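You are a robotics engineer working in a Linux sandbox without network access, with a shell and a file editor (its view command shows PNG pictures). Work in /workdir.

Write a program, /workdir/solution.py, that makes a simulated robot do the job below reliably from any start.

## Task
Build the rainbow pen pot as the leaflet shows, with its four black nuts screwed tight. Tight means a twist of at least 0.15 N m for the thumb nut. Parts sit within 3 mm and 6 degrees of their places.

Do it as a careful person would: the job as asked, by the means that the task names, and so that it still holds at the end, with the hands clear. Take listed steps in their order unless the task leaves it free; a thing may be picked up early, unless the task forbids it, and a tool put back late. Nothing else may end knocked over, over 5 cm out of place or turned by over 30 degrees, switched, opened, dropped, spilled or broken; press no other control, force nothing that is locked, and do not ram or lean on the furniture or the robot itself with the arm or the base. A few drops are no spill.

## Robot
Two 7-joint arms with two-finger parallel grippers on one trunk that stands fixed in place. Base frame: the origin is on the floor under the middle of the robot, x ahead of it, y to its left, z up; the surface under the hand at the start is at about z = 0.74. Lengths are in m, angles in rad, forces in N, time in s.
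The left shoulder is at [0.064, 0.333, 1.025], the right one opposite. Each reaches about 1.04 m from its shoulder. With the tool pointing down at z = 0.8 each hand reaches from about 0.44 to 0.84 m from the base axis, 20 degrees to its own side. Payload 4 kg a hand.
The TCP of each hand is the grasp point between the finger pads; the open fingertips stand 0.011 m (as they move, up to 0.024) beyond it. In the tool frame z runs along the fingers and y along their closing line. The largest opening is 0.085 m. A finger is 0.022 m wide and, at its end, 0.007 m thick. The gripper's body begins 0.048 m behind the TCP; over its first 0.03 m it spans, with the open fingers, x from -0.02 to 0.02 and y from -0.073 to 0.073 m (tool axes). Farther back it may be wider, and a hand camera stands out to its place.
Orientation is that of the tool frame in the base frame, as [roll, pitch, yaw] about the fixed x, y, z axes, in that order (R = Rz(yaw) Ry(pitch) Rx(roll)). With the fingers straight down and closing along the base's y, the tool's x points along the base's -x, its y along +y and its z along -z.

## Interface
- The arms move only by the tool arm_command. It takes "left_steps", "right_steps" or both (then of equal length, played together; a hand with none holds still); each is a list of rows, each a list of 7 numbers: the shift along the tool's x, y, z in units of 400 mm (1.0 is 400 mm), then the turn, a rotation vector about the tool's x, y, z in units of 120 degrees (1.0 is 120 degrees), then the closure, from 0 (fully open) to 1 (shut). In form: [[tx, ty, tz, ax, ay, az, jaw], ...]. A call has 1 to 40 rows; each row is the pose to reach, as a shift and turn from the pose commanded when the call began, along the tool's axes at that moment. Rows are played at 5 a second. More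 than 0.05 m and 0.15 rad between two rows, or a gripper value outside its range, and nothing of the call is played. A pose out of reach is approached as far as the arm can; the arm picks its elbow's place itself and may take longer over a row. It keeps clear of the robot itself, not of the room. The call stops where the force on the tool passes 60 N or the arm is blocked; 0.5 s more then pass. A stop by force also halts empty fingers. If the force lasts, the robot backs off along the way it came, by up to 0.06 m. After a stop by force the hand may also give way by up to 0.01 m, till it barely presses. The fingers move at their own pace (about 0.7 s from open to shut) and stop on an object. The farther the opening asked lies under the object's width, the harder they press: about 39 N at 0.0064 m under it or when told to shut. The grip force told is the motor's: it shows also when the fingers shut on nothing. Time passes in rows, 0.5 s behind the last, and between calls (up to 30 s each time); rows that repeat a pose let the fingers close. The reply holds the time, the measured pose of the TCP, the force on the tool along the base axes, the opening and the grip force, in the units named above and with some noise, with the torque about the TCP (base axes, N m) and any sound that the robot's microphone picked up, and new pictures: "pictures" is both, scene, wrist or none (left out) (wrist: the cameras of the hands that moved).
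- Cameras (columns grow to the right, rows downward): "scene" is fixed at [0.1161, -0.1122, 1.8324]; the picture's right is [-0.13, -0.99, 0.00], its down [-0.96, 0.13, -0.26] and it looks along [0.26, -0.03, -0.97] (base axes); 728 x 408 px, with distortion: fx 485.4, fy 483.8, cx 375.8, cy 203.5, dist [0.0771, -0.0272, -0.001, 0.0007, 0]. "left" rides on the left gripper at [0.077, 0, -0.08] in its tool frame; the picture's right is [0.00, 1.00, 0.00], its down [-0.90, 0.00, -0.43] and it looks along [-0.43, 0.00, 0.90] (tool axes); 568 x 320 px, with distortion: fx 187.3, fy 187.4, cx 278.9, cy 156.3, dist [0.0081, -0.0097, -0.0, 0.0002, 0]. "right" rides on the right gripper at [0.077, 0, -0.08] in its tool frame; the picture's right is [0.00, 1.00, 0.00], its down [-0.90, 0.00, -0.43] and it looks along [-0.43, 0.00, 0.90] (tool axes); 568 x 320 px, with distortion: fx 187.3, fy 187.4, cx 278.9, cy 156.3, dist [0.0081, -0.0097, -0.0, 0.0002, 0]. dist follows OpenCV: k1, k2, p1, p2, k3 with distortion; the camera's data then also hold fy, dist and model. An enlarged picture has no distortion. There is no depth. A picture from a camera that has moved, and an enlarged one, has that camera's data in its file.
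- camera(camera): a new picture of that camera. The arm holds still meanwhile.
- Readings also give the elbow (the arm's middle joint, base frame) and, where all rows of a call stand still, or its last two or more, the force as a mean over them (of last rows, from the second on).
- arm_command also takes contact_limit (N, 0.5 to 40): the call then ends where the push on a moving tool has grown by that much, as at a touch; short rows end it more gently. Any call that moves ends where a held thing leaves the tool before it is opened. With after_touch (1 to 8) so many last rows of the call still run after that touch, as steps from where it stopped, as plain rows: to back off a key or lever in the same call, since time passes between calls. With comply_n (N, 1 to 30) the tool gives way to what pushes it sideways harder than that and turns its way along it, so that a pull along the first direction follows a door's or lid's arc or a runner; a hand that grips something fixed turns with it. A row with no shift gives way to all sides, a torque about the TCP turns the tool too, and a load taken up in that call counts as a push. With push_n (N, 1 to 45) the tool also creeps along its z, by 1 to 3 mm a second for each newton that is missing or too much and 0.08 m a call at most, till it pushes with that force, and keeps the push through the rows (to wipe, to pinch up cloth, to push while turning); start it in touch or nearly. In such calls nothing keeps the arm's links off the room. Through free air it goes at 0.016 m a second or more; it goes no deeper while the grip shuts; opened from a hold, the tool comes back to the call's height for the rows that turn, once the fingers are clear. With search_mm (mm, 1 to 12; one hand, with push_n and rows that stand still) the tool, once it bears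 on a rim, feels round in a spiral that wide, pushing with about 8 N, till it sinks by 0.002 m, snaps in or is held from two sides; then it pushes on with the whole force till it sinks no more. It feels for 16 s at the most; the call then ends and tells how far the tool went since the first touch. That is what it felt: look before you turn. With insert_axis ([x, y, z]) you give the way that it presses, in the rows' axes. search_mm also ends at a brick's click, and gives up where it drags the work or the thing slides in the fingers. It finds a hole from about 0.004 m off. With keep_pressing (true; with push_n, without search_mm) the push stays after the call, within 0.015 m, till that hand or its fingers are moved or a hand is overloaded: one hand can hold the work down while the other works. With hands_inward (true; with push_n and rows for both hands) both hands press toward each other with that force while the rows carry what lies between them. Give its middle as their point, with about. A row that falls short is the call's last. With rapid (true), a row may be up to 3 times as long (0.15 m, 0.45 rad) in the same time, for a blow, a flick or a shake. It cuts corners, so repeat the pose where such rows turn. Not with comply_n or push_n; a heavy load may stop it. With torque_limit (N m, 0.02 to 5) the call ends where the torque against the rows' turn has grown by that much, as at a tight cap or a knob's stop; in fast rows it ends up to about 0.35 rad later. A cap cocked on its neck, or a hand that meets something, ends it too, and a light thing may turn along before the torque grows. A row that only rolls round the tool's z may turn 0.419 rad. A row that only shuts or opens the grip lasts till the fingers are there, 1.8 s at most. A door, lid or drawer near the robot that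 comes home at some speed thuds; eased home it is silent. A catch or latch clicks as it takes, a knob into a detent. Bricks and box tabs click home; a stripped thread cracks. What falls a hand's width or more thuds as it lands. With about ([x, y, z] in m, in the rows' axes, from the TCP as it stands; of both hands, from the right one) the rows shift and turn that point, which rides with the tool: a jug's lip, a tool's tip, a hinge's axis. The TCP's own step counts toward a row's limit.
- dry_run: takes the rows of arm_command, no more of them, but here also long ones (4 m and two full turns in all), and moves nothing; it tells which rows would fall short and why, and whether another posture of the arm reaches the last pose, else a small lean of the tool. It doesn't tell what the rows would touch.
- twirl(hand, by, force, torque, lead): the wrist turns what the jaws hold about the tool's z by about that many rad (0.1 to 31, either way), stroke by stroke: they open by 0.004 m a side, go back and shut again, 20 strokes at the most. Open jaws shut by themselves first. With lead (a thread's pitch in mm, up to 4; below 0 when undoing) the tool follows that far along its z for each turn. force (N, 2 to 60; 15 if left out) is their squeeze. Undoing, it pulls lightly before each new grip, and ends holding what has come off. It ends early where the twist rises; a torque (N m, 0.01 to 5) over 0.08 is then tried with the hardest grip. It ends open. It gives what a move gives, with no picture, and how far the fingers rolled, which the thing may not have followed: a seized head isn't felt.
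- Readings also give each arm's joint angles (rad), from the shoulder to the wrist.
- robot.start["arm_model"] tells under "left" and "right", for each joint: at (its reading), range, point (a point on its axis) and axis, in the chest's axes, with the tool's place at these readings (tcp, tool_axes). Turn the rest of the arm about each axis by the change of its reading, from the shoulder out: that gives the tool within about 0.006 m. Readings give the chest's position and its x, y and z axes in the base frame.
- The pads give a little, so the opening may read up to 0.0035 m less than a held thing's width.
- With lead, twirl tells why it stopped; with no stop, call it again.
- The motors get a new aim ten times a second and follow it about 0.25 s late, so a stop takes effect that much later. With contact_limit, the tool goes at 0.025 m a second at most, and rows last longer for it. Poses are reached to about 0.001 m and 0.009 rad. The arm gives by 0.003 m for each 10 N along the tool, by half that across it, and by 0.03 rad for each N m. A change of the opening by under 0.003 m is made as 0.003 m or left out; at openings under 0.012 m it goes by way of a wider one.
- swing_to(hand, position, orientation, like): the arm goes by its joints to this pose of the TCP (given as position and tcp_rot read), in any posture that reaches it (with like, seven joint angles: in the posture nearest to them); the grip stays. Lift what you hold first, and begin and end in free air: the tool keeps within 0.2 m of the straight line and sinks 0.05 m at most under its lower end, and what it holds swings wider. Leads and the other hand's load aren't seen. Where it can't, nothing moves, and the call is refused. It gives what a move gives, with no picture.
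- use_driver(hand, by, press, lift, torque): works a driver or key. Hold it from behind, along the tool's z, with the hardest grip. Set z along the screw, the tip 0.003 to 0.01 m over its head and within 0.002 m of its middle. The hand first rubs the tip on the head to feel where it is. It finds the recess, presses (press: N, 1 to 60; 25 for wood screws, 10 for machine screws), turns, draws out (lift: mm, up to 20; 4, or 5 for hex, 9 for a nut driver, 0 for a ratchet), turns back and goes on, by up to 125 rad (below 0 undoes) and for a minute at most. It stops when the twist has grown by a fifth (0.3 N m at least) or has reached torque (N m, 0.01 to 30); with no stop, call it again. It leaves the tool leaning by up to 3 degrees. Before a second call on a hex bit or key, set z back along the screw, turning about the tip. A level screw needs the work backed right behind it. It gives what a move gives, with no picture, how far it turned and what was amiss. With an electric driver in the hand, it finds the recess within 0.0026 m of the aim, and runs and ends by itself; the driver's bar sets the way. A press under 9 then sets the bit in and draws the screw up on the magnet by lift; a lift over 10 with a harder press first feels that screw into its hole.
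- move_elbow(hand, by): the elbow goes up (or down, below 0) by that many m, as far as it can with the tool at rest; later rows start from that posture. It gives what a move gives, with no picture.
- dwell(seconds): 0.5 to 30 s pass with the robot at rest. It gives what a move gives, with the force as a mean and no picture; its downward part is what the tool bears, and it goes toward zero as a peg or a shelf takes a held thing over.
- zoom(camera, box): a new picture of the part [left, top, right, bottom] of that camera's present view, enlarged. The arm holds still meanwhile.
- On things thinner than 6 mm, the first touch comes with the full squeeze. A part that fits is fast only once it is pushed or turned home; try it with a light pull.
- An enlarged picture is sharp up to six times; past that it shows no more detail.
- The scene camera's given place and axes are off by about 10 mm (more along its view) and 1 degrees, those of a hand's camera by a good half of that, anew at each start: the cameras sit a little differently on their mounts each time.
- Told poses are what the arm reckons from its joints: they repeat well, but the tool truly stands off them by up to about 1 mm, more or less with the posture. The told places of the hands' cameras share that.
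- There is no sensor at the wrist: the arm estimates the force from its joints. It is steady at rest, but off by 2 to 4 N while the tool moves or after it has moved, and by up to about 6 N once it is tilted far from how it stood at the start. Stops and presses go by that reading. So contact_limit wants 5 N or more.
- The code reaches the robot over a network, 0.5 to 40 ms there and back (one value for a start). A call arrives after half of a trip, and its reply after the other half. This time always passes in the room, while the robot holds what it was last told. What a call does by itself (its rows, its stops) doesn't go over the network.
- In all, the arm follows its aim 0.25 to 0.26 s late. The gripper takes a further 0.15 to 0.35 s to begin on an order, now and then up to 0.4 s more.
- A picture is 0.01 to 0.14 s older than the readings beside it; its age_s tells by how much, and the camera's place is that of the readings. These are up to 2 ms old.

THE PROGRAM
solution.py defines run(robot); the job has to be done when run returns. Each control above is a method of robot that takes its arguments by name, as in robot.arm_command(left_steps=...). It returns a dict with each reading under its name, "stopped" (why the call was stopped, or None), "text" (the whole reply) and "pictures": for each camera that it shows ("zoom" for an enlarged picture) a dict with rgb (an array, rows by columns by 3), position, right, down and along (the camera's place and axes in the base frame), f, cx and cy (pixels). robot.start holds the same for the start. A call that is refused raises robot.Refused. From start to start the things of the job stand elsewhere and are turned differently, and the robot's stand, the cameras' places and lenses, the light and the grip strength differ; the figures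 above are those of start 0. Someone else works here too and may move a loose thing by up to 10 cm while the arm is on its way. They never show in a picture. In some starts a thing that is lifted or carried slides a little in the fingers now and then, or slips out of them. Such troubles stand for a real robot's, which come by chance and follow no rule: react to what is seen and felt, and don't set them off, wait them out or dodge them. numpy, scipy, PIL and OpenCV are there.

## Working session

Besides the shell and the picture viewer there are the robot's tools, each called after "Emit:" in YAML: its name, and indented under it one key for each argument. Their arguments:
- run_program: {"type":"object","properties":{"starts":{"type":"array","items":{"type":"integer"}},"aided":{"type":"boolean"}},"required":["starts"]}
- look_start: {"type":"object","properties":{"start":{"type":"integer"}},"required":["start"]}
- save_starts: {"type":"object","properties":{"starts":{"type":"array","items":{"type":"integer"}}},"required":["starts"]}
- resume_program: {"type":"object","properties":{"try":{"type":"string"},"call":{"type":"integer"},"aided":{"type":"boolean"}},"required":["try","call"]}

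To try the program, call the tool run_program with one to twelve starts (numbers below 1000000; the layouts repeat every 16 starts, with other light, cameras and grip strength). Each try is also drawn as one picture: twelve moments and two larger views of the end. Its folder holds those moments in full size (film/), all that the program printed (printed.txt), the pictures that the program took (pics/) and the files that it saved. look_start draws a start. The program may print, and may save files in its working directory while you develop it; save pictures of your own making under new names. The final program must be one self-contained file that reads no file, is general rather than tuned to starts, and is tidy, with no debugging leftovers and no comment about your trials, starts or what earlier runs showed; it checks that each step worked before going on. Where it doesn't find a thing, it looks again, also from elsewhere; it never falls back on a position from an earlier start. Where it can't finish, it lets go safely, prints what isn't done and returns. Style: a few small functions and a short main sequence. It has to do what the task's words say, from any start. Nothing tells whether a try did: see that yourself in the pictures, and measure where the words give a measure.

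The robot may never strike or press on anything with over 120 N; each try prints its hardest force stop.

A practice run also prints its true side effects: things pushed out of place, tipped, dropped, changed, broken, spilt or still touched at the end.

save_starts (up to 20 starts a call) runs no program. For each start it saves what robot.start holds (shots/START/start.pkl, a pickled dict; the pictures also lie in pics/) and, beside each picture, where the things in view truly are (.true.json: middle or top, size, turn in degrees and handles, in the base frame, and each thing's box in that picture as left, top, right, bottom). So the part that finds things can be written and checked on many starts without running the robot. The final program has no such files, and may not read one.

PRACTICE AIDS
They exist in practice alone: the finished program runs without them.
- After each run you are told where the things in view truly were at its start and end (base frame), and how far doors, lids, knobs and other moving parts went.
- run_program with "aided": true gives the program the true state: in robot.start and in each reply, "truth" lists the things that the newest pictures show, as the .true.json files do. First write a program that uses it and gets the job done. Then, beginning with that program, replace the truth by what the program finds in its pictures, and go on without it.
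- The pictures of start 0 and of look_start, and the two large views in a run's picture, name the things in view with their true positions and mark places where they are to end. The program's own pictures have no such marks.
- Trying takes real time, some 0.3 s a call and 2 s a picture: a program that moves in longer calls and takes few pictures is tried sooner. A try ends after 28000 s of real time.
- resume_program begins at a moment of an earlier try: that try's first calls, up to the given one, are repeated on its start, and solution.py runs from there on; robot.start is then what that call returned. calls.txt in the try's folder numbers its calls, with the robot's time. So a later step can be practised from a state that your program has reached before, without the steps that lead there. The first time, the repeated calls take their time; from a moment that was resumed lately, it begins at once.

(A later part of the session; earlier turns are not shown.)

```bash
cd /workdir && cat src/1_kit.py src/2_vision.py
```

```text
"""Builds the rainbow pen pot.

The right hand threads every part onto the posts. The left hand fetches what lies out of the
right one's reach and holds the pot while the nuts are tightened.
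"""
import itertools

import cv2
import numpy as np
from scipy.ndimage import gaussian_filter1d, map_coordinates
from scipy.optimize import least_squares
from scipy.spatial import Delaunay, cKDTree
from scipy.spatial.transform import Rotation

MM = 0.001
TABLE = 0.74
LOW = 0.802             # TCP height at which a held part clears the loose ones
TRAVEL = 0.907          # TCP height at which a held part clears the pot
FINGERTIP = 23.5 * MM   # how far the nearly shut fingers reach past the TCP
CAMERA = np.array([0.077, 0, -0.08])    # a hand camera's place in the tool frame
TWIST = 0.3             # N m that each nut is tightened to
THREAD = 4 * MM         # how high a nut stands over its seat once it is started
LEANS = [0, -0.2, 0.2, -0.45, 0.45]     # how far the hand may be tipped to get at a part
POST = 43 * MM          # the posts stand at (+-POST, +-POST) on the base

# The leaflet's layers from the bottom up: the kind of part and its places (x, y, yaw) on the base.
ALONG = [(0, POST, 0), (0, -POST, 0)]
ACROSS = [(POST, 0, np.pi / 2), (-POST, 0, np.pi / 2)]
CORNERS = [(POST, POST, 0), (POST, -POST, 0), (-POST, -POST, 0), (-POST, POST, 0)]
LAYERS = [("red", ALONG), ("orange", ACROSS), ("yellow", ALONG), ("bead", CORNERS),
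          ("green", ACROSS), ("blue", ALONG), ("purple", ACROSS), ("nut", CORNERS)]
HUES = {"bead": (-50, -9), "red": (-9, 10), "orange": (10, 26), "wood": (26, 40), "yellow": (40, 75),
        "green": (90, 170), "blue": (195, 243), "purple": (243, 295)}


class Unfinished(Exception):
    """The job cannot be carried further."""


def wrap(angle, period=2 * np.pi):
    return (angle + period / 2) % period - period / 2


def unit(angle):
    return np.array([np.cos(angle), np.sin(angle)])


def place(points, pose):
    """Points of a thing's own frame at its pose (x, y, z, roll, pitch, yaw)."""
    return Rotation.from_euler("xyz", pose[3:]).apply(points) + pose[:3]


def solid(length, width, height, corner, inset, taper):
    """Points round a centred, rounded block whose top and bottom are drawn in (sizes in mm)."""
    ways = unit((np.arange(24) + 0.5) * np.pi / 12).T
    centres = np.sign(ways) * [length / 2 - corner, width / 2 - corner]
    rings = [(inset, -height / 2), (0, taper - height / 2), (0, height / 2 - taper), (inset, height / 2)]
    return MM * np.vstack([np.c_[centres + ways * (corner - i), np.full(24, z)] for i, z in rings])


SHAPES = {kind: solid(112, 18, 12, 3, 0.5, 0.5) for kind, _ in LAYERS}
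SHAPES.update(bead=solid(21, 21, 16, 10.5, 1.2, 3), nut=solid(25.8, 25.8, 19.5, 12.9, 2.1, 5.4),
              wood=solid(128, 128, 18, 8, 0.5, 0.5))


class Thing:
    """A rigid thing: convex solids, each of one colour, and the pose of their frame."""

    def __init__(self, kind, x, y, yaw, tipped=False):
        self.kind, self.tipped, self.upright, self.missed = kind, tipped, not tipped, []
        self.size = np.ptp(SHAPES[kind], axis=0)
        self.round = kind in ("bead", "nut")
        self.flat = [0, 1] if self.round and not tipped else [0, 1, 5]      # the pose's entries that show on a level
        self.width, self.height = self.size[[2, 1] if tipped and not self.round else [1, 1 if tipped else 2]]
        tilt = np.pi / 2 * tipped * np.array([not self.round, self.round])
        self.pose = np.r_[x, y, TABLE + self.height / 2, tilt, yaw]
        self.solids = [(kind, SHAPES[kind])]
        if kind == "wood":
            for x, y, _ in CORNERS:
                self.solids += [("wood", solid(8, 8, 86, 4, 0.7, 0.7) + [x, y, 52 * MM]),
                                ("steel", solid(6, 6, 13, 3, 0.7, 0.7) + [x, y, 101.5 * MM])]

    def kinds(self):
        return np.array([kind for kind, _ in self.solids])

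    def bodies(self):
        return [place(points, self.pose) for _, points in self.solids]

    def rims(self):
        """Close-set points along the top edge of each solid."""
        tops = np.array([points[-24:] for points in self.bodies()])
        return np.linspace(tops, np.roll(tops, 1, 1), 2 if self.round else 16, endpoint=False).reshape(-1, 3)

    def apart(self, other):
        return np.linalg.norm(self.pose[:2] - other.pose[:2])

    def turn_to(self, seen):
        """The least turn that makes this thing lie as another sighting of it does."""
        return wrap(seen.pose[5] - self.pose[5], np.pi * (1 + (self.kind == "nut"))) * (5 in seen.flat)

    def moved(self, seen):
        return max(self.apart(seen), abs(self.turn_to(seen)) * self.size[0] / 2) > 6 * MM

    def update(self, seen):
        vars(self).update(vars(seen), missed=self.missed, pose=np.r_[seen.pose[:5], self.pose[5] + self.turn_to(seen)])


# ---------------------------------------------------------------- seeing

class View:
    """A white-balanced, undistorted picture with its camera and a colour name for each pixel."""

    def __init__(self, picture, mount, hand):
        self.picture, self.mount, self.hand = picture, mount, hand
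        self.lens = np.array([[picture["f"], 0, picture["cx"]],
                              [0, picture.get("fy", picture["f"]), picture["cy"]], [0, 0, 1]])
        rgb = cv2.undistort(picture["rgb"], self.lens, np.array(picture.get("dist", np.zeros(5)), float))
        pale = rgb.min(2) >= np.percentile(rgb.min(2), 72)
        self.rgb = (rgb / np.median(rgb[pale], axis=0)).astype(np.float32)
        hue, saturation, value = cv2.split(cv2.cvtColor(cv2.GaussianBlur(self.rgb, (0, 0), 0.6), cv2.COLOR_RGB2HSV))
        self.value, self.names = value, np.where(value < 0.45, "nut", "table").astype("U6")
        for kind, (low, high) in HUES.items():
            self.names[((hue - low) % 360 < high - low) & (saturation > 0.27) & (saturation * value > 0.09)] = kind
        bright = cv2.morphologyEx(np.uint8((self.names == "table") & (value > 0.6)), cv2.MORPH_OPEN, np.ones((5, 5)))
        patches = cv2.findContours(bright, cv2.RETR_EXTERNAL, cv2.CHAIN_APPROX_SIMPLE)[0]
        largest = max(patches, key=cv2.contourArea, default=np.zeros((1, 2), np.int32))
        self.table = cv2.erode(cv2.fillConvexPoly(bright * 0, cv2.convexHull(largest), 1), np.ones((3, 3)))

    def camera(self):
        """The camera's place and axes, corrected for how it sits on its mount."""
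        told = Rotation.from_matrix(np.array([self.picture[k] for k in ("right", "down", "along")]).T)
        return self.picture["position"] + told.apply(self.mount[:3]), told * Rotation.from_rotvec(self.mount[3:])

    def project(self, points):
        origin, axes = self.camera()
        pixels = (points - origin) @ axes.as_matrix() @ self.lens.T
        return pixels[..., :2] / np.maximum(pixels[..., 2:], MM)

    def rays(self, pixels):
        origin, axes = self.camera()
        return origin, axes.apply(np.c_[pixels, np.ones(len(pixels))] @ np.linalg.inv(self.lens).T)

    def cast(self, pixels, z):
        origin, rays = self.rays(pixels)
        return origin + rays * np.reshape((z - origin[2]) / np.minimum(rays[:, 2], -MM), (-1, 1))

    def sample(self, plane, pixels):
        column, row = np.clip(np.round(pixels), 0, np.array(plane.shape[::-1]) - 1).astype(int).T
        return plane[row, column].T

    def name(self, pixels):
        return self.sample(self.names, pixels)

    def slopes(self):
        """Each pixel's edge direction, as a complex number of twice that angle and a size of up to 1."""
        down, right = np.gradient(cv2.GaussianBlur(np.sqrt(self.rgb), (0, 0), 1), axis=(0, 1))
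        doubled = ((right + 1j * down) ** 2).sum(2)
        return doubled / (abs(doubled) + 2e-4)

    def scale(self, point):
        """Pixels per metre at a point."""
        origin, axes = self.camera()
        return self.lens[0, 0] / ((point - origin) @ axes.as_matrix()[:, 2])


def hull(view, points):
    """Indices of the points that make up a solid's silhouette, and all the points' pixels."""
    pixels = view.project(points)
    return cv2.convexHull(pixels.astype(np.float32), returnPoints=False)[:, 0], pixels


def cover(view, bodies):
    """A mask of the pixels that these bodies take up."""
    mask = np.zeros(view.names.shape, np.uint8)
    for corners, pixels in (hull(view, body) for body in bodies):
        cv2.fillConvexPoly(mask, np.int32(pixels[corners].round()), 1)
    return mask


def hidden(view, points, bodies, margin=2.0):
    """Which points lie outside the picture, or behind the fingers or one of the bodies."""
    pixels = view.project(points)
    found = ((pixels < margin) | (pixels > np.array(view.names.shape[::-1]) - 1 - margin)).any(1)
    for body in bodies + view.hand:
        corners, seen = hull(view, body)
        sides = np.roll(seen[corners], -1, 0) - seen[corners]
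        outward = sides[:, ::-1] * [1, -1] / np.hypot(*sides.T)[:, None]
        outside = (pixels @ outward.T - (seen[corners] * outward).sum(1)).max(1)
        found |= (outside < margin) & (points[:, 2] < body[:, 2].max() - 0.2 * MM)
    return found


def outline(view, thing, others=()):
    """The visible silhouettes of a thing's solids: points in its frame, outward normals, solid numbers."""
    bodies, samples = thing.bodies(), []
    for number, (_, points) in enumerate(thing.solids):
        corners, pixels = hull(view, bodies[number])
        corners = np.r_[corners, corners[0]]
        sides = np.diff(pixels[corners], axis=0)
        way = np.r_[0, np.cumsum(np.hypot(*sides.T))]
        stops = (np.arange(count := int(np.clip(way[-1] / 4, 20, 150))) + 0.5) * way[-1] / count
        spots = np.array([np.interp(stops, way, axis) for axis in points[corners].T]).T
        sides = sides[np.searchsorted(way, stops) - 1]
        rest = bodies[:number] + bodies[number + 1:] + [body for other in others for body in other.bodies()]
        shown = ~hidden(view, place(spots, thing.pose), rest)
        normals = sides[:, ::-1] * [1, -1] / np.hypot(*sides.T)[:, None]
        samples.append((spots[shown], normals[shown], np.full(shown.sum(), number)))
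    return [np.concatenate(column) for column in zip(*samples)]


def edges(view, pixels, normals, kinds, reach, beyond):
    """The strongest change within reach pixels along each normal that ends this colour, and how clear it is."""
    steps = np.arange(-reach - 3, reach + 3.1, 0.25)
    lines = pixels[:, None] + steps[:, None] * normals[:, None]
    colours = np.stack([map_coordinates(plane, [lines[..., 1], lines[..., 0]], order=1, mode="nearest")
                        for plane in cv2.split(view.rgb)], -1)
    tints = colours / (colours.sum(2, keepdims=True) + 0.1)
    change = (np.linalg.norm(gaussian_filter1d(colours, 3, axis=1, order=1), axis=2)
              * (np.linalg.norm(gaussian_filter1d(tints, 5, axis=1, order=1), axis=2) + 0.001)
              * np.where(view.name(lines + beyond * normals[:, None]) == kinds[:, None], 0.1, 1))[:, 12:-12]
    weights = (change / (change.max(1, keepdims=True) + 1e-12)) ** 8
    weights *= abs(np.arange(change.shape[1]) - change.argmax(1)[:, None]) <= 4
    shift = weights @ steps[12:-12] / (weights.sum(1) + 1e-12)
    return pixels + shift[:, None] * normals, np.minimum(1, np.sqrt(change.max(1) / 1e-4))


def fit(view, thing, free, reaches, others=()):
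    """Moves the free entries of a thing's pose till its silhouettes lie on the picture's edges.

    Blur may swell or shrink a silhouette evenly. Gives the mean distance that is left between the two.
    """
    for reach in reaches:
        points, normals, numbers = outline(view, thing, others)
        if len(points) < 10:
            return np.inf
        scale = view.scale(thing.pose[:3])
        reach = max(1.5, reach * scale)
        found, weights = edges(view, view.project(place(points, thing.pose)), normals, thing.kinds()[numbers],
                               reach, 1 + 2 * MM * scale)
        moves = np.diag([MM, MM, MM, 0.02, 0.02, 0.02])[free]

        def misfit(step):
            pixels = view.project(place(points, thing.pose + step[1:] @ moves))
            swell = 0.6 * MM * scale * np.tanh(step[0])
            return np.r_[(((pixels - found) * normals).sum(1) + swell) * weights, 0.5 * step[0], 0.05 * step[1:]]

        best = least_squares(misfit, np.zeros(len(free) + 1), loss="cauchy", f_scale=max(0.6, reach / 6))
        thing.pose += best.x[1:] @ moves
    return abs(best.fun[:len(weights)]).sum() / (weights.sum() + 1e-9) / scale


def agreement(view, thing, others=(), last=False):
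    """The share of the visible silhouettes (or of the last solid's) with their own colour inside only."""
    points, normals, numbers = outline(view, thing, others)
    pixels, kinds = view.project(place(points, thing.pose)), thing.kinds()[numbers]
    step = normals * max(1.3, 2.2 * MM * view.scale(thing.pose[:3]))
    sides = np.array([pixels - step, pixels + 1.5 * step])
    (inner, outer), (dark, light) = view.name(sides), view.sample(view.value, sides)
    black = np.isin(inner, ["nut", "table"]) & ((dark < 0.72 * light) | np.isin(outer, list(HUES)))
    good = np.where(kinds == "nut", black, (inner == kinds) & (outer != kinds))
    good = good[numbers == len(thing.solids) - 1 if last else kinds != "steel"]
    return good.mean() if len(good) >= 8 else 0


def posture(view, seen):
    """The part as it lies: upright, on its side or, for a nut that shows its hole, upside down.

    A nut on its side gets the yaw toward which its top points.
    """
    x, y, yaw = seen.pose[[0, 1, 5]]
    choices = [Thing(seen.kind, x, y, yaw)] + [Thing(seen.kind, x, y, yaw + turn, tipped=True)
                                               for turn in np.arange(4 if seen.round else 1) * np.pi / 4]
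    misfits = [fit(view, choice, choice.flat, [4 * MM, 2 * MM, 2 * MM]) for choice in choices]
    part = choices[np.argmin([misfit + 0.05 * MM * choice.tipped for misfit, choice in zip(misfits, choices)])]
    note("posture", part.kind, part.tipped, np.array(misfits) * 1000)
    if part.kind == "nut":
        shades = view.value[cv2.erode(cover(view, part.bodies()), np.ones((5, 5))) > 0]
        hole = len(shades) > 0 and np.percentile(shades, 0.5) < 0.5 * np.median(shades)
        part.upright &= not hole
        part.pose[5] += np.pi * (hole == (unit(part.pose[5]) @ (view.camera()[0] - part.pose[:3])[:2] > 0))
    return part


def marks(view, part):
    """Points on the edges that a picture shows on and round a part, at its top's height, and their directions."""
    slopes = view.slopes()
    rows, columns = np.nonzero(cv2.dilate(cover(view, part.bodies()), np.ones((5, 5))) * abs(slopes) > 0.5)
    points = view.cast(np.c_[columns, rows], part.pose[2] + part.height / 2)
    chosen = np.flatnonzero(~hidden(view, points, []))[::5]
    return points[chosen], slopes[rows, columns][chosen]


def find(view, kind, pot=None):
    """The things of one kind that a picture shows lying free on the table."""
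    mask = (view.names == kind) * view.table * (1 - cv2.dilate(cover(view, pot.bodies() if pot else []), np.ones((5, 5))))
    if kind == "wood":
        mask = cv2.morphologyEx(mask, cv2.MORPH_OPEN, np.ones((9, 9)))
    found = []
    for contour in cv2.findContours(mask, cv2.RETR_EXTERNAL, cv2.CHAIN_APPROX_NONE)[0]:
        thing = Thing(kind, 0, 0, 0)
        spots = view.cast(contour[:, 0], thing.pose[2])[:, :2]
        centre, sides, degrees = cv2.minAreaRect(spots.astype(np.float32))
        excess = np.sort(sides)[::-1] - thing.size[:2]
        if len(contour) < 10 or not (-14 * MM < excess).all() or (excess > 45 * MM).any() or np.hypot(*centre) > 1.1:
            continue
        thing.pose[[0, 1, 5]] = *centre, np.radians(degrees + 90 * (sides[1] > sides[0]))
        if hidden(view, thing.bodies()[0], pot.bodies() if pot else []).mean() > 0.3:
            continue
        fit(view, thing, thing.flat, [5 * MM, 2 * MM])
        thing.score = agreement(view, thing)
        if thing.score < 0.8 and not thing.round and kind != "wood":
            tipped = Thing(kind, *thing.pose[[0, 1, 5]], tipped=True)
            fit(view, tipped, tipped.flat, [5 * MM, 2 * MM])
            tipped.score = agreement(view, tipped) - 0.15
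            thing = max(thing, tipped, key=lambda choice: choice.score)
        if thing.score > 0.35:
            found.append(thing)
    return found


def search(view, pot):
    """Moves the pot's pose to where, within 12 cm, the picture matches its colours best."""
    points, normals, numbers = (column[::3] for column in outline(view, pot))
    points = place(points, pot.pose)
    inner = view.cast(view.project(points) - normals * 4 * MM * view.scale(pot.pose[:3]), points[:, 2]) - pot.pose[:3]
    spots, best = pot.pose[:3] + np.mgrid[-0.12:0.12:0.005, -0.12:0.12:0.005, 0:1].reshape(3, -1).T, []
    for turn in np.arange(-1.5, 1.5, 0.1):
        names = view.name(view.project(Rotation.from_euler("z", turn).apply(inner) + spots[:, None]))
        scores = (names == pot.kinds()[numbers]).mean(1) - abs(turn) / 20
        best.append((scores.max(), np.r_[spots[scores.argmax()], 0, 0, pot.pose[5] + turn]))
    pot.pose = max(best, key=lambda choice: choice[0])[1]


def sightings(views, radius, pot=None):
    """Groups of (view, thing) in which pictures from well apart show one thing at the same place."""
    groups = []
    for view, kind in itertools.product(views, SHAPES):
        for thing in find(view, kind, pot):
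            group = next((g for g in groups if g[0][1].kind == kind and g[0][1].apart(thing) < radius), None)
            if group is None:
                groups.append(group := [])
            group.append((view, thing))
    return [group for group in groups if np.ptp([view.camera()[0] for view, _ in group], axis=0).max() > 0.12]


def distinct(groups):
    """The best sighting of each thing; a vague dark spot is not taken for a nut."""
    things = []
    for group in sorted(groups, key=len, reverse=True):
        thing = max(group, key=lambda seen: seen[1].score * seen[0].scale(seen[1].pose[:3]))[1]
        clear = thing.kind != "nut" or max(seen.score for _, seen in group) > 0.65
        if clear and not any(other.kind == thing.kind and other.apart(thing) < 17 * MM for other in things):
            things.append(thing)
    return things


def calibrate(views, radius):
    """Sets the camera's mount so that all its pictures put each stick at the same place."""
    sticks = [[(view, view.project(thing.pose[None, :3])) for view, thing in group]
              for group in sightings(views, radius) if group[0][1].size[2] < 13 * MM]
    sizes = np.repeat([6 * MM, 0.01], 3)

    def scatter(offset):
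        views[0].mount[:] = offset * sizes
        spots = [np.array([view.cast(pixel, TABLE + 6 * MM)[0, :2] for view, pixel in stick]) for stick in sticks]
        return np.concatenate([(spot - spot.mean(0)).ravel() / MM for spot in spots] + [0.5 * offset])

    scatter(least_squares(scatter, views[0].mount / sizes, loss="soft_l1").x)
    return len(sticks) >= 3


def tall_points(views):
    """Points on whatever stands high on the table, triangulated between successive pictures."""
    sift = cv2.SIFT_create(contrastThreshold=0.02)
    marks = [sift.detectAndCompute(np.uint8(np.clip(view.rgb.mean(2) * 200, 0, 255)), None) for view in views]
    points = [np.zeros((0, 3))]
    for i in range(len(views) - 1):
        pairs = [best for best, second in cv2.BFMatcher().knnMatch(marks[i][1], marks[i + 1][1], 2)
                 if best.distance < 0.75 * second.distance]
        a, u = views[i].rays(np.reshape([marks[i][0][pair.queryIdx].pt for pair in pairs], (-1, 2)))
        b, v = views[i + 1].rays(np.reshape([marks[i + 1][0][pair.trainIdx].pt for pair in pairs], (-1, 2)))
        across = np.cross(u, v)
        size = np.linalg.norm(across, axis=1) + 1e-9
        depth = (np.cross(b - a, v) * across).sum(1) / size ** 2
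        points.append((a + u * depth[:, None])[(abs(across @ (b - a)) / size < 3 * MM) & (depth > 0.1) & (depth < 0.7)])
    points = np.vstack(points)
    points = points[points[:, 2] > TABLE + 30 * MM]
    return points[cKDTree(points).query_ball_point(points, 50 * MM, return_length=True) >= 6]


def leaflet(points):
    """Close-set points on the sheet that leans through these, drawn out wide enough to take in all of it."""
    if len(points) < 6:
        return np.zeros((0, 3))
    middle = (points.min(0) + points.max(0)) / 2
    plane = least_squares(lambda plane: plane[0] + (points - middle)[:, 1:] @ plane[1:] - points[:, 0],
                          [np.median(points[:, 0]), 0, 0.5], loss="cauchy", f_scale=4 * MM).x
    sheet = np.mgrid[middle[1] - 0.28:middle[1] + 0.28:0.015, TABLE:TABLE + 0.28:0.015].reshape(2, -1).T
    return np.c_[plane[0] + (sheet - middle[1:]) @ plane[1:], sheet]
```

```bash
cd /workdir && cat src/3_arm.py src/4_job.py
```

```text
# ---------------------------------------------------------------- moving

def tool_axes(heading, lean):
    """The tool's axes: fingers down, camera toward heading, then tipped so that they point toward lean."""
    tipped = Rotation.from_rotvec([lean[1], -lean[0], 0]) * Rotation.from_euler("z", heading)
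    return tipped.as_matrix() * [1, -1, -1]


def hand_boxes(opening):
    """The half of the hand on its +y side: finger, link, knuckle, palm and camera, as x, y and z ranges."""
    gap = opening / 2 / MM
    return MM * np.array([[-11, 11, gap, gap + 13, -22, 23.5], [-16, 16, gap, gap + 34, -48, -18],
                          [-20, 20, 0, 67, -62, -48], [-38, 38, 0, 45, -160, -82], [-56, 98, 0, 18, -160, -82]])


def clearance(aim, opening, points):
    """How far the hand stays from the points on its way along the fingers to this aim."""
    x, y, z = ((points - aim[:3]) @ tool_axes(aim[3], aim[4:])).T
    return min(np.max([box[0] - x, x - box[1], abs(y) - box[3], z - box[5]], 0).min(initial=1)
               for box in hand_boxes(opening))


def raised(aim, z):
    return np.r_[aim[:2], z, aim[3:]]


def spaced(aims, step, turn):
    """Aims along a line of them, after the first, that lie no more than a step and a turn apart."""
    ways = np.diff(aims, axis=0)
    rows = np.r_[0, np.cumsum(np.maximum(np.linalg.norm(ways[:, :3], axis=1) / step,
                                         (abs(ways[:, 3]) + np.linalg.norm(ways[:, 4:], axis=1)) / turn))]
    stops = np.linspace(0, rows[-1], int(rows[-1]) + 2)[1:]
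    return list(np.transpose([np.interp(stops, rows, column) for column in np.transpose(aims)]))


class Arm:
    """One arm. An aim is (x, y, z, heading, lean x, lean y) of its tool."""

    def __init__(self, robot, name):
        self.robot, self.name, self.side = robot, name, 1 if name == "left" else -1
        self.shoulder = np.array(robot.start["arm_model"][name]["point"][1]) + robot.start["chest position"]
        self.mount, self.calibrated, self.opening = np.zeros(6), False, 85 * MM
        self.home = np.array([0.465, 0.46 * self.side, 1.0, 0.3 * self.side, 0, 0])
        self.settle(robot.start)

    def read(self, reply):
        self.position, self.joints, self.elbow, self.width, turn = (
            np.array(reply[f"{self.name}_{key}"]) for key in ("position", "joint angles", "elbow", "grip_width", "tcp_rot"))
        self.axes = Rotation.from_euler("xyz", turn).as_matrix()
        return reply

    def settle(self, reply):
        """Takes the pose at which the robot itself has left the tool as the aim."""
        self.read(reply)
        self.aim = np.r_[self.position, self.bearing(self.position) - self.side * self.joints[6], 0, 0]
        self.aim = self.measured()
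        return reply

    def measured(self):
        """The aim that the tool stands at by its readings."""
        x, y, z = self.axes[:, 2]
        lean = np.array([x, y]) / np.sinc(np.arccos(np.clip(-z, -1, 1)) / np.pi)
        turn = tool_axes(self.aim[3], lean).T @ self.axes
        return np.r_[self.position, self.aim[3] - np.arctan2(turn[1, 0], turn[0, 0]), lean]

    def bearing(self, point):
        return np.arctan2(point[1] - self.shoulder[1], point[0] - self.shoulder[0])

    def twist(self, aim):
        """How far the wrist is rolled from the middle of its range."""
        return wrap(aim[3] - self.bearing(aim))

    def unwound(self, aim):
        """The same aim with the heading that lies within the wrist's range."""
        return np.r_[aim[:3], self.bearing(aim) + self.twist(aim), aim[4:]]

    def strain(self, aim):
        """How far the wrist lies outside its easy distance from the shoulder, or across the trunk."""
        span = np.linalg.norm(aim[:3] - 0.31 * tool_axes(aim[3], aim[4:])[:, 2] - self.shoulder)
        return max(0.26 - span, span - 0.715, (-self.side * self.bearing(aim) - 1.22) / 2, 0)

    def holds(self, width):
        return self.opening == 0 and abs(self.width - width) < 1.6 * MM

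    def empty(self):
        return self.opening == 0 and self.width < 5 * MM

    def move(self, aim=None, opening=None, via=(), step=0.04, turn=0.14, hold=1, **options):
        """Goes to an aim, straight or by way of others; tells whether it got there without a stop."""
        aim = self.aim if aim is None else np.array(aim, float)
        self.opening = self.opening if opening is None else opening
        path = spaced([self.aim, *via, aim], step, turn) + [aim] * hold
        for first in range(0, len(path), 20):
            axes, rows = tool_axes(self.aim[3], self.aim[4:]), []
            for stop in path[first:first + 20]:
                rotation = Rotation.from_matrix(axes.T @ tool_axes(stop[3], stop[4:])).as_rotvec()
                if rows and rotation @ rows[-1][3:6] < -1:
                    rotation *= 1 - 2 * np.pi / np.linalg.norm(rotation)
                rows.append(np.r_[(stop - self.aim)[:3] @ axes / 0.4, rotation / np.radians(120),
                                  1 - self.opening / (85 * MM)].tolist())
            reply = self.read(self.robot.arm_command(**{f"{self.name}_steps": rows}, **options))
            self.aim = stop.copy()
            if reply["stopped"] or np.linalg.norm(self.position - stop[:3]) > 8 * MM:
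                self.aim = self.measured()
                return False
        return True

    def travel(self, aim, opening=None, **options):
        """Goes through free air, keeping the wrist's roll in range, the elbow up and the shoulder unwound."""
        aim = self.unwound(aim)
        arrived = self.move(aim, opening, **options)
        if self.joints[1] < 0 or not (arrived or self.empty()):
            note("UNWIND", self.name, arrived, self.joints, aim)
            self.move(self.home)
            self.settle(self.robot.swing_to(
                hand=self.name, position=self.home[:3].tolist(), orientation=[np.pi, 0, self.home[3]],
                like=[-self.home[3], 0.35, 0, 1.6, 0, 1.2, 0]))
            note("swung", self.joints, self.aim)
            arrived = self.move(aim)
        self.aim += (self.measured() - self.aim) / 3
        if abs((self.elbow - self.shoulder)[:2] @ unit(self.bearing(aim) + np.pi / 2)) > 0.16:
            self.read(self.robot.move_elbow(hand=self.name, by=0.3))
        return arrived

    def lower(self, aim):
        """Goes slowly to an aim and stops at a touch."""
        return self.move(aim, contact_limit=10, hold=0)

    def lift(self):
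        return self.aim[2] > TRAVEL - 2 * MM or self.move(raised(self.aim, TRAVEL), hold=0)

    def park(self):
        if np.linalg.norm(self.position - self.home[:3]) > 0.02:
            self.lift()
            self.travel(self.home)

    def twirl(self):
        """Screws the nut between the fingers on by up to two turns; tells how far and whether it got tight."""
        reply = self.settle(self.robot.twirl(hand=self.name, by=4 * np.pi, lead=1, torque=TWIST))
        self.opening = self.width
        note("twirl", reply["fingers rolled"], reply["strokes"], reply["stopped"], self.aim, self.width)
        return reply["fingers rolled"], "torque asked" in (reply["stopped"] or "")

    def look(self, points=None):
        """A picture from this hand, enlarged to frame the points if there are any."""
        if points is None:
            reply = self.robot.camera(camera=self.name)
        else:
            x, y, z = ((points - self.position) @ self.axes - CAMERA).T
            wide, depth = self.robot.start["pictures"][self.name], 0.903 * z - 0.43 * x
            pixels = np.c_[y, -0.903 * x - 0.43 * z] / depth[:, None] * wide["f"] + [wide["cx"], wide["cy"]]
            size = np.array(wide["rgb"].shape[1::-1])
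            half = size * min(0.5, ((np.ptp(pixels, axis=0) / 2 + 16) / size).max())
            middle = np.clip((pixels.min(0) + pixels.max(0)) / 2, half, size - half)
            reply = self.robot.zoom(camera=self.name, box=np.r_[middle - half, middle + half].tolist())
        fingers = [np.array(list(itertools.product(box[:2], box[2:4] * side, box[4:]))) @ self.axes.T + self.position
                   for box in hand_boxes(self.width)[:3] for side in (1, -1)]
        picture = dict(next(iter(reply["pictures"].values())), position=self.position + self.axes @ CAMERA)
        return View(picture, self.mount, fingers)


# ---------------------------------------------------------------- gripping

class Grip:
    """A way to hold a part: with which arm, turned how far from it, shifted along it and leaning.

    With shut, the closed fingers stand on the part instead.
    """

    def __init__(self, arm, part, turn, shift, lean, shut=False):
        self.arm, self.part, self.turn, self.lean = arm, part, turn, np.array(lean)
        self.opening, self.marks, self.slopes = 0 if shut else part.width + 10 * MM, None, None
        self.plain = arm.name == "right" and part.upright and not (shift or self.lean.any())
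        ahead, _, (x, y, z) = tool_axes(0, lean)
        corner = abs(x) * 11 * MM + abs(y) * (self.opening / 2 + 7 * MM)
        depth = 0 if shut else 7 * MM if part.tipped and not part.round else part.height - 2 * MM - corner
        self.inside = -shift * ahead + [0, 0, FINGERTIP + (depth - part.height / 2) / z]

    def aim(self, pose=None):
        """The aim at which the fingers stand round the part at this pose, just clear of what it rests on."""
        pose = self.part.pose if pose is None else pose
        heading = pose[5] + self.turn
        lean = self.lean @ [unit(heading), unit(heading + np.pi / 2)]
        return np.r_[pose[:3] - tool_axes(heading, lean) @ self.inside, heading, lean]

    def cost(self, obstacles, pose=None):
        aim, part = self.aim(pose), self.part
        strain = max(self.arm.strain(aim), self.arm.strain(raised(aim, TRAVEL)))
        room = clearance(aim, self.opening, obstacles)
        missed = sum(np.exp(-abs(wrap(aim - tried, np.pi)) @ [50, 50, 0, 1.5, 2, 2])
                     for arm, tried in part.missed if arm is self.arm)
        lean = abs(self.lean + [0.45 * (part.round and not part.upright), 0]) @ [6, 15]
        return (strain / MM + max(0, 3 - room / MM) * 2 + max(0, 1 - room / 0.02) + abs(self.arm.twist(aim)) ** 3 / 20
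                + 4 * (not self.plain) + lean + 50 * abs(self.inside[0]) + part.tipped * self.turn + 5 * missed)

    def holds(self):
        return self.arm.holds(self.part.width)

    def expect(self):
        """Sets the part's pose to where the hand should be holding it."""
        self.part.pose = np.r_[self.arm.position + self.arm.axes @ self.inside, 0, 0, self.arm.measured()[3] - self.turn]

    def measure(self):
        """Finds how the part sits in the fingers while it still rests on the table; tells whether it sits well."""
        arm, part, planned = self.arm, self.part, self.inside
        view = arm.look(part.bodies()[0])
        keep("held", held=(part.kind, part.pose), mount=self.arm.mount)
        fit(view, part, part.flat, [4 * MM, 2 * MM, MM])
        points, self.slopes = marks(view, part)
        self.marks, self.inside = (points - arm.position) @ arm.axes, (part.pose[:3] - arm.position) @ arm.axes
        self.turn = arm.measured()[3] - part.pose[5]
        note("held", part.kind, self.inside * 1000, agreement(view, part), self.arm.width, truth_in_hand(self.arm))
        return np.linalg.norm(self.inside - planned) < 5 * MM and agreement(view, part) > 0.45

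    def follow(self, view):
        """Allows for any slide in the fingers, by finding the part's edges again in a later picture."""
        slides = np.mgrid[-5:5.1:1, 0:1, -8:8.1:0.5].reshape(3, -1).T * MM
        pixels = view.project((self.marks + slides[:, None]) @ self.arm.axes.T + self.arm.position)
        likeness = (view.sample(view.slopes(), pixels) @ self.slopes.conj()).real / len(self.slopes)
        slide = slides[(likeness - abs(slides) @ [30, 0, 10]).argmax()]
        note("SLID" if np.linalg.norm(slide) > 0.6 * MM else "same", slide * 1000, likeness.max())
        self.marks, self.inside = self.marks + slide, self.inside + slide
        self.expect()

    def take(self):
        """Shuts the fingers on the part and lifts it; tells whether they hold it."""
        arm, aim = self.arm, self.aim()
        aim[3] = arm.aim[3] + wrap(aim[3] - arm.aim[3])
        start = aim - np.r_[tool_axes(aim[3], aim[4:])[:, 2], 0, 0, 0] * 22 * MM
        arm.move(raised(start, TRAVEL), hold=0)
        if arm.lower(start) and arm.lower(aim):
            arm.move(opening=0)
        if self.holds() and (not self.plain or self.measure()):
            return arm.move(raised(arm.aim, LOW), hold=0) and self.holds()
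        note("MISSED", self.part.kind, arm.width * 1000, (arm.position - aim[:3]) * 1000)
        self.part.missed.append((arm, aim))
        return False

    def release(self):
        """Opens the fingers, draws them back along their own line and lifts them."""
        self.arm.move(opening=self.opening)
        if self.lean.any():
            self.arm.move(self.arm.aim - np.r_[self.arm.axes[:, 2], 0, 0, 0] * 22 * MM, hold=0)
        self.arm.lift()


def grips(arm, part, shut=False):
    """The ways to take a part; one that is not upright needs a lean from which the hand can turn it over."""
    turns = np.linspace(0, 2 * np.pi, 2 if 5 in part.flat and not shut else 16, endpoint=False)
    shifts = [0] if shut else [0, -0.004, 0.004] if part.round else [0, -0.02, 0.02, -0.035, 0.035]
    leans = [lean for lean in LEANS if lean <= 0 or part.upright or not part.round]
    side_leans = LEANS[:3] if part.upright and not part.round else [0]
    return [Grip(arm, part, turn, shift, lean, shut)
            for turn, shift, *lean in itertools.product(turns, shifts, leans, side_leans)]


# ---------------------------------------------------------------- the table

class Table:
    """What lies on the table, and the two arms that work at it."""

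    def __init__(self, robot):
        self.left, self.right = Arm(robot, "left"), Arm(robot, "right")
        self.loose, self.strays, self.field, self.pot, self.leaflet = [], [], [], None, []
        self.surveys = itertools.cycle([(0.45, 0), (0.39, -0.08), (0.52, 0.08)])

    def use(self, arm):
        """Gets the other arm out of this one's way."""
        (self.left if arm is self.right else self.right).park()

    def sweep(self, arm, x, stations):
        """Pictures from above a row of stations, out with the camera on one side and back with it on the other."""
        self.use(arm)
        arm.lift()
        views = []
        for heading, row in ((-np.pi / 2, stations), (np.pi / 2, stations[::-1])):
            for y in row:
                arm.travel([x, y, 1.03, heading, 0, 0], opening=85 * MM)
                views.append(arm.look())
        if not arm.calibrated:
            arm.calibrated = calibrate(views, 30 * MM) and calibrate(views, 8 * MM)
            note("mount", arm.name, arm.mount * 1000, arm.calibrated)
        return views

    def survey(self):
        """Finds the loose parts, the base and the leaflet; each call looks from other places."""
< truncated lines 289-336 >
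...t and known.moved(thing):
                    known.update(thing)
                    unchanged = False
            if found:
                return unchanged
        note("LOST", part.kind, part.pose[[0, 1, 5]])
        self.loose.remove(part)
        return False

    def drag(self, part):
        """Draws a hemmed-in part into the open, with the fingertips on its top."""
        grip, others = self.best_grip([part], shut=True), cKDTree(self.obstacles(part)[:, :2])
        way = max(45 * MM * unit(np.arange(12) * np.pi / 6).T,
                  key=lambda way: others.query(part.rims()[:, :2] + way * [[[0.2]], [[0.5]], [[1]]])[0].min(1).prod())
        self.hover(grip)
        grip.arm.lower(raised(grip.arm.aim, grip.aim()[2] - 4 * MM))
        note("DRAG", part.kind, way, grip.arm.position - grip.aim()[:3])
        pressed = grip.arm.aim - [0, 0, 3 * MM, 0, 0, 0]
        grip.arm.move(pressed + np.r_[way, 0, 0, 0, 0], via=[pressed] * 2, step=0.006)
        grip.arm.lift()
        part.pose[:2] += way
        part.missed.clear()

    def approach(self, kind):
        """Hovers over a part of this kind till a picture confirms that it can be taken; gives the grip for it."""
        surveys = 0
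        for _ in range(20):
            parts = [part for part in self.loose if part.kind == kind]
            if parts:
                self.hover(grip := self.best_grip(parts))
                if self.confirm(grip.arm, grip.part):
                    if len(grip.part.missed) < 2 and clearance(grip.aim(), grip.opening, self.obstacles(grip.part)) > MM:
                        return grip
                    self.drag(grip.part)
            elif (surveys := surveys + 1) <= 3:
                self.survey()
        raise Unfinished(f"no {kind} part could be found and taken")

    def route(self, arm, goal):
        """A short curve to the goal that keeps off the pot, within the arm's reach and among the parts."""
        t, centre = np.linspace(0, 1, 40)[:, None], self.pot.pose[:2]
        knots = np.vstack([centre + np.mgrid[-0.4:0.41:0.1, -0.4:0.41:0.1].reshape(2, -1).T, arm.aim[:2], goal[:2]])
        curves = ((1 - t) ** 3 * arm.aim[:2] + 3 * t * (1 - t) ** 2 * knots[:, None, None]
                  + 3 * t ** 2 * (1 - t) * knots[:, None] + t ** 3 * goal[:2]).reshape(-1, len(t), 2)
        risk = (1 + np.clip(0.18 - np.linalg.norm(curves - centre, axis=2), 0, 0.1) * 100
                + 15 * (Delaunay(self.field).find_simplex(curves) < 0)
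                + 100 * (abs(np.linalg.norm(curves - arm.shoulder[:2], axis=2) - 0.48) > 0.22))
        steps = np.linalg.norm(np.diff(curves, axis=1), axis=2)
        return curves[(steps * (risk[:, 1:] + risk[:, :-1])).sum(1).argmin()]

    def carry(self, grip, goal):
        """Takes the held part above a goal, round the pot and low while there is room; tells whether it got there."""
        arm = grip.arm
        path = np.linspace(raised(arm.aim, LOW), raised(arm.unwound(goal), LOW), 40)
        path[:, :2] = self.route(arm, goal)
        clear = [np.linalg.norm(aim[:2] - self.pot.pose[:2]) > 0.16 + abs(grip.inside[0]) and abs(aim[4:]).sum() < 0.1
                 and clearance(aim, grip.opening, self.leaflet) > 0.02 for aim in path]
        low = (clear + [False]).index(False)
        keep("route", path=path, low=low, pot=self.pot.pose, field=self.field, leaflet=self.leaflet)
        arrived = low == 0 or arm.move(path[low - 1], via=path[:low])
        if arm.empty() or arrived and all(clear):
            return not arm.empty()
        rest = [raised(aim, TRAVEL) for aim in path[min(low, len(path) - 1):]]
        return arm.lift() and arm.travel(rest[-1], via=rest, step=0.025)

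    def free_place(self, grip):
        """A pose on the table, clear of everything, at which the right hand can take the part plainly."""
        part, points = grip.part, self.obstacles(grip.part)
        spots = np.mgrid[0.2:0.8:0.02, -0.7:0.3:0.02].reshape(2, -1).T
        spots = spots[Delaunay(self.field).find_simplex(spots) >= 0]
        others, away = cKDTree(points[:, :2]), np.linalg.norm(spots - self.pot.pose[:2], axis=1)
        awkward = sum(np.maximum(0, abs(np.linalg.norm(spots - arm.shoulder[:2], axis=1) - 0.47) - 0.16)
                      for arm in (self.right, grip.arm))
        choices = []
        for yaw in part.pose[5] + np.arange(-3, 3.1, 0.5):
            line = np.linspace(-0.5, 0.5, 5)[:, None] * (part.size[0] - part.size[1]) * unit(yaw)
            room = others.query(spots[:, None] + line)[0].min(1)
            costs = (np.maximum(0, 45 * MM - room) + np.maximum(0, 0.17 - away) / 2 + awkward) / MM + 5 * away
            for number in costs.argsort()[:60:4]:
                pose = np.r_[spots[number], TABLE + part.height / 2, 0, 0, yaw]
                choices.append((costs[number] + grip.cost(points, pose) + abs(yaw - part.pose[5]) / 3, pose))
        note("free", *min(choices, key=lambda choice: choice[0]))
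        return min(choices, key=lambda choice: choice[0])[1]

    def put_down(self, grip):
        """Lays what the hand carries on a free place of the table, right side up if it was tipped, and lets go."""
        arm, part = grip.arm, grip.part
        carried = arm.opening == 0 and not arm.empty() and arm.position[2] > TABLE + 40 * MM
        if carried:
            if not part.upright:
                grip.lean = np.array([min(grip.lean[0] + 1.25, 0.95), 0] if part.round else [0, 0.85])
            pose = self.free_place(grip)
            if self.carry(grip, grip.aim(pose)) or not arm.empty():
                arm.lower(raised(arm.aim, grip.aim(pose)[2] - 2 * MM))
            self.loose[self.loose.index(part)] = Thing(part.kind, *pose[[0, 1, 5]])
        lost = arm.empty()
        grip.release()
        if lost:
            note("EMPTY", part.kind)
            self.survey()


# ---------------------------------------------------------------- building

def layers():
    """The leaflet's steps: each one's kind of part and its slots, as poses on the base."""
    floor = 9 * MM
    for kind, places in LAYERS:
        height = np.ptp(SHAPES[kind][:, 2])
        yield kind, [np.array([x, y, floor + height / 2 + THREAD * (kind == "nut"), 0, 0, yaw]) for x, y, yaw in places]
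        floor += height


def above(arm, pot, slot):
    """The aim above a slot with the camera along it, or for a corner slot looking across the pot."""
    aims = [np.r_[place(slot[:3], pot.pose)[:2], TRAVEL, pot.pose[5] + slot[5] + turn, 0, 0] for turn in (0, np.pi)]
    if slot[0] and slot[1]:
        aims = [np.r_[aims[0][:3], pot.pose[5] + np.arctan2(*way), 0, 0] for way in ([0, -slot[0]], [-slot[1], 0])]
    return min(aims, key=lambda aim: abs(arm.twist(aim)))


def locate_pot(table, slot=np.zeros(6), grip=None):
    """Measures the pot from above this slot, and how the part in this grip sits."""
    arm, pot = table.right, table.pot
    for _ in range(4):
        arm.travel(above(arm, pot, slot))
        if grip and not grip.holds():
            return
        held, before = [grip.part] if grip else [], pot.pose.copy()
        if grip:
            grip.expect()
        view = arm.look(np.vstack([body for thing in [pot] + held for body in thing.bodies()]))
        if grip:
            grip.follow(view)
        keep("pot", pot=(pot.pose, pot.solids), held=grip and (grip.part.kind, grip.part.pose), mount=arm.mount)
        fit(view, pot, pot.flat, [5 * MM, 2 * MM, MM], held)
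        note("pot", (pot.pose - before)[[0, 1, 5]] * 1000, agreement(view, pot, held))
        if abs(pot.pose - before) @ [1, 1, 0, 0, 0, POST] < 4 * MM and agreement(view, pot, held) > 0.55:
            return
        if agreement(view, pot, held) < 0.65:
            search(arm.look(), pot)
            note("SEARCH", (pot.pose - before)[[0, 1, 5]] * 1000)
    raise Unfinished("the pot could not be made out")


def thread_on(table, grip, slot):
    """Lowers the held part over its posts, feeling round for them if it lands on top; tells whether it went down.

    A nut that has come near its thread may have caught it, so it is never drawn off again.
    """
    arm, part, pot = grip.arm, grip.part, table.pot
    if not table.carry(grip, above(arm, pot, slot)):
        return False
    locate_pot(table, slot, grip)
    turn = 0 if part.round else wrap(pot.pose[5] + slot[5] - part.pose[5], np.pi)
    aim = grip.aim(np.r_[place(slot[:3], pot.pose), 0, 0, part.pose[5] + turn])
    height = aim[2] + TABLE + 125 * MM - (place(slot[:3], pot.pose)[2] - part.height / 2)
    for touch in range(14):
        spot = aim + np.r_[0.6 * MM * np.sqrt(touch) * unit(2.4 * touch), 0, 0, 0, 0]
        if grip.holds() and arm.move(raised(spot, height), hold=0):
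            arm.lower(spot)
        note("down", touch, (arm.measured() - aim)[:3] * 1000)
        short = arm.position[2] - aim[2]
        if not grip.holds() or short < (3.7 if part.kind == "nut" and touch < 13 else 7) * MM:
            return grip.holds()
        note("BLOCKED")
        height = arm.position[2] + 3 * MM
    arm.lift()
    return False


def shows_new_part(table, kind, slot):
    """Whether the part just let go of is seen at its slot; if so, it is part of the pot from now on."""
    arm, pot = table.right, table.pot
    pot.solids.append((kind, place(SHAPES[kind], slot)))
    for attempt in range(3):
        if attempt:
            locate_pot(table)
            arm.travel(np.r_[place(slot[:3], pot.pose)[:2], TRAVEL, 1.5 - attempt, 0, 0])
        view = arm.look(np.vstack(pot.bodies()))
        keep("new", pot=(pot.pose, pot.solids), mount=table.right.mount)
        fit(view, pot, pot.flat, [3 * MM, MM])
        note("new", kind, agreement(view, pot, last=True), agreement(view, pot))
        if agreement(view, pot, last=True) > 0.3:
            return True
    pot.solids.pop()
    return False


def add(table, kind, slots):
    """Fetches a part of this kind and fits it at the nearest of these slots; gives the slots left."""
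    for _ in range(14):
        grip = table.approach(kind)
        slot = min(slots, key=lambda slot: np.linalg.norm(place(slot[:3], table.pot.pose) - grip.part.pose[:3]))
        at_pot = False
        try:
            if grip.take() and grip.plain:
                at_pot = (thread_on(table, grip, slot)
                          or grip.arm.empty() and np.linalg.norm((grip.arm.position - table.pot.pose[:3])[:2]) < 0.08)
        finally:
            if not at_pot:
                table.put_down(grip)
        if at_pot:
            if kind == "nut" and grip.holds():
                grip.arm.twirl()
            grip.release()
            if shows_new_part(table, kind, slot):
                table.loose.remove(grip.part)
                return [other for other in slots if other is not slot]
            note("GONE", kind)
            table.survey()
    raise Unfinished(f"a {kind} part could not be fitted")


# ---------------------------------------------------------------- tightening

def steady(table, nuts):
    """The left hand takes one of these nuts from the side; gives the aim to go back to."""
    arm, points, choices = table.left, table.obstacles(), []
    for nut, heading in itertools.product(nuts, np.radians([-90, -105, -75])):
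        along = np.r_[tool_axes(heading, 1.3 * unit(heading))[:, 2], 0, 0, 0]
        aim = np.r_[nut[:2], nut[2] + 3 * MM, heading, 1.3 * unit(heading)] - along * 11 * MM
        room = clearance(aim, 44 * MM, points[(points[:, 2] > nut[2] - THREAD) & (np.linalg.norm(points - nut, axis=1) > 0.03)])
        choices.append((arm.strain(aim - along * 0.1) + max(0, 0.04 - room) + abs(heading + np.pi / 2) / 100, aim, along))
    _, aim, along = min(choices, key=lambda choice: choice[0])
    if arm.move(aim - along * 0.1, opening=44 * MM) and arm.lower(aim):
        arm.move(opening=0)
    note("steady", np.array([c[0] for c in choices]), aim, arm.width, arm.joints)
    return aim - along * 0.1


def tighten(arm, nut):
    """Screws a nut down till it withstands the twist twice running; tells whether it did."""
    rolled, tight, seated = 0, False, False
    arm.travel(np.r_[nut[:2], TRAVEL, -0.3, 0, 0])
    for _ in range(8):
        if not seated and arm.lower(np.r_[nut[:2], nut[2] + 14 * MM, arm.aim[3], 0, 0]):
            was_tight, (roll, tight) = tight, arm.twirl()
            rolled += roll
            seated = was_tight and tight and roll < 1
    note("TIGHT", seated, rolled)
    arm.lift()
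    return seated


def turn_pot(table):
    """Turns the pot half round on the table, by the top stick that suits the wrist's range best."""
    arm, pot = table.right, table.pot
    middle = arm.bearing(pot.pose) + np.pi / 2
    start = min((np.r_[place(slot[:3], pot.pose) + [0, 0, 20 * MM], middle + wrap(pot.pose[5] + slot[5] - middle, np.pi), 0, 0]
                 for kind, slots in layers() for slot in slots if kind in ("blue", "purple")), key=lambda aim: abs(aim[3] - middle))
    arm.travel(raised(start, TRAVEL), opening=30 * MM)
    if arm.lower(start) and arm.move(opening=0) and arm.holds(18 * MM):
        arm.move(np.r_[2 * pot.pose[:2] - start[:2], start[2], start[3] - np.pi, 0, 0], step=0.01, turn=0.08)
        pot.pose[5] += arm.aim[3] - start[3]
    note("turned", start, arm.aim, arm.joints)
    arm.move(opening=30 * MM)
    arm.lift()


def tighten_nuts(table):
    """Tightens the nuts on the pot's right half while the left hand holds it, and turns it round for the rest."""
    left, right, loose = table.left, table.right, set(range(4))
    for _ in range(7):
        locate_pot(table)
        if not loose:
            return
        nuts = [place(slot[:3], table.pot.pose) for slot in dict(layers())["nut"]]
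        on_right = {number for number in range(4) if nuts[number][1] < table.pot.pose[1] + 5 * MM}
        if not loose & on_right:
            turn_pot(table)
            continue
        right.travel(np.r_[nuts[min(loose & on_right)][:2], TRAVEL, -0.3, 0, 0], opening=36 * MM)
        back = steady(table, [nut for number, nut in enumerate(nuts) if number not in on_right])
        try:
            loose -= {number for number in sorted(loose & on_right) if left.holds(26 * MM) and tighten(right, nuts[number])}
        finally:
            left.move(opening=44 * MM)
            left.move(back)
            left.park()
    if loose:
        raise Unfinished(f"{len(loose)} of the nuts could not be tightened")


def run(robot):
    table = Table(robot)
    try:
        for _ in range(3):
            if table.pot is None:
                table.survey()
        if table.pot is None:
            raise Unfinished("the base could not be found")
        for kind, slots in layers():
            while slots:
                slots = add(table, kind, slots)
        tighten_nuts(table)
        print("The pot is built and its four nuts are tight.")
    except (Unfinished, robot.Refused) as reason:
        print("Not done:", reason)
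    table.right.park()
```

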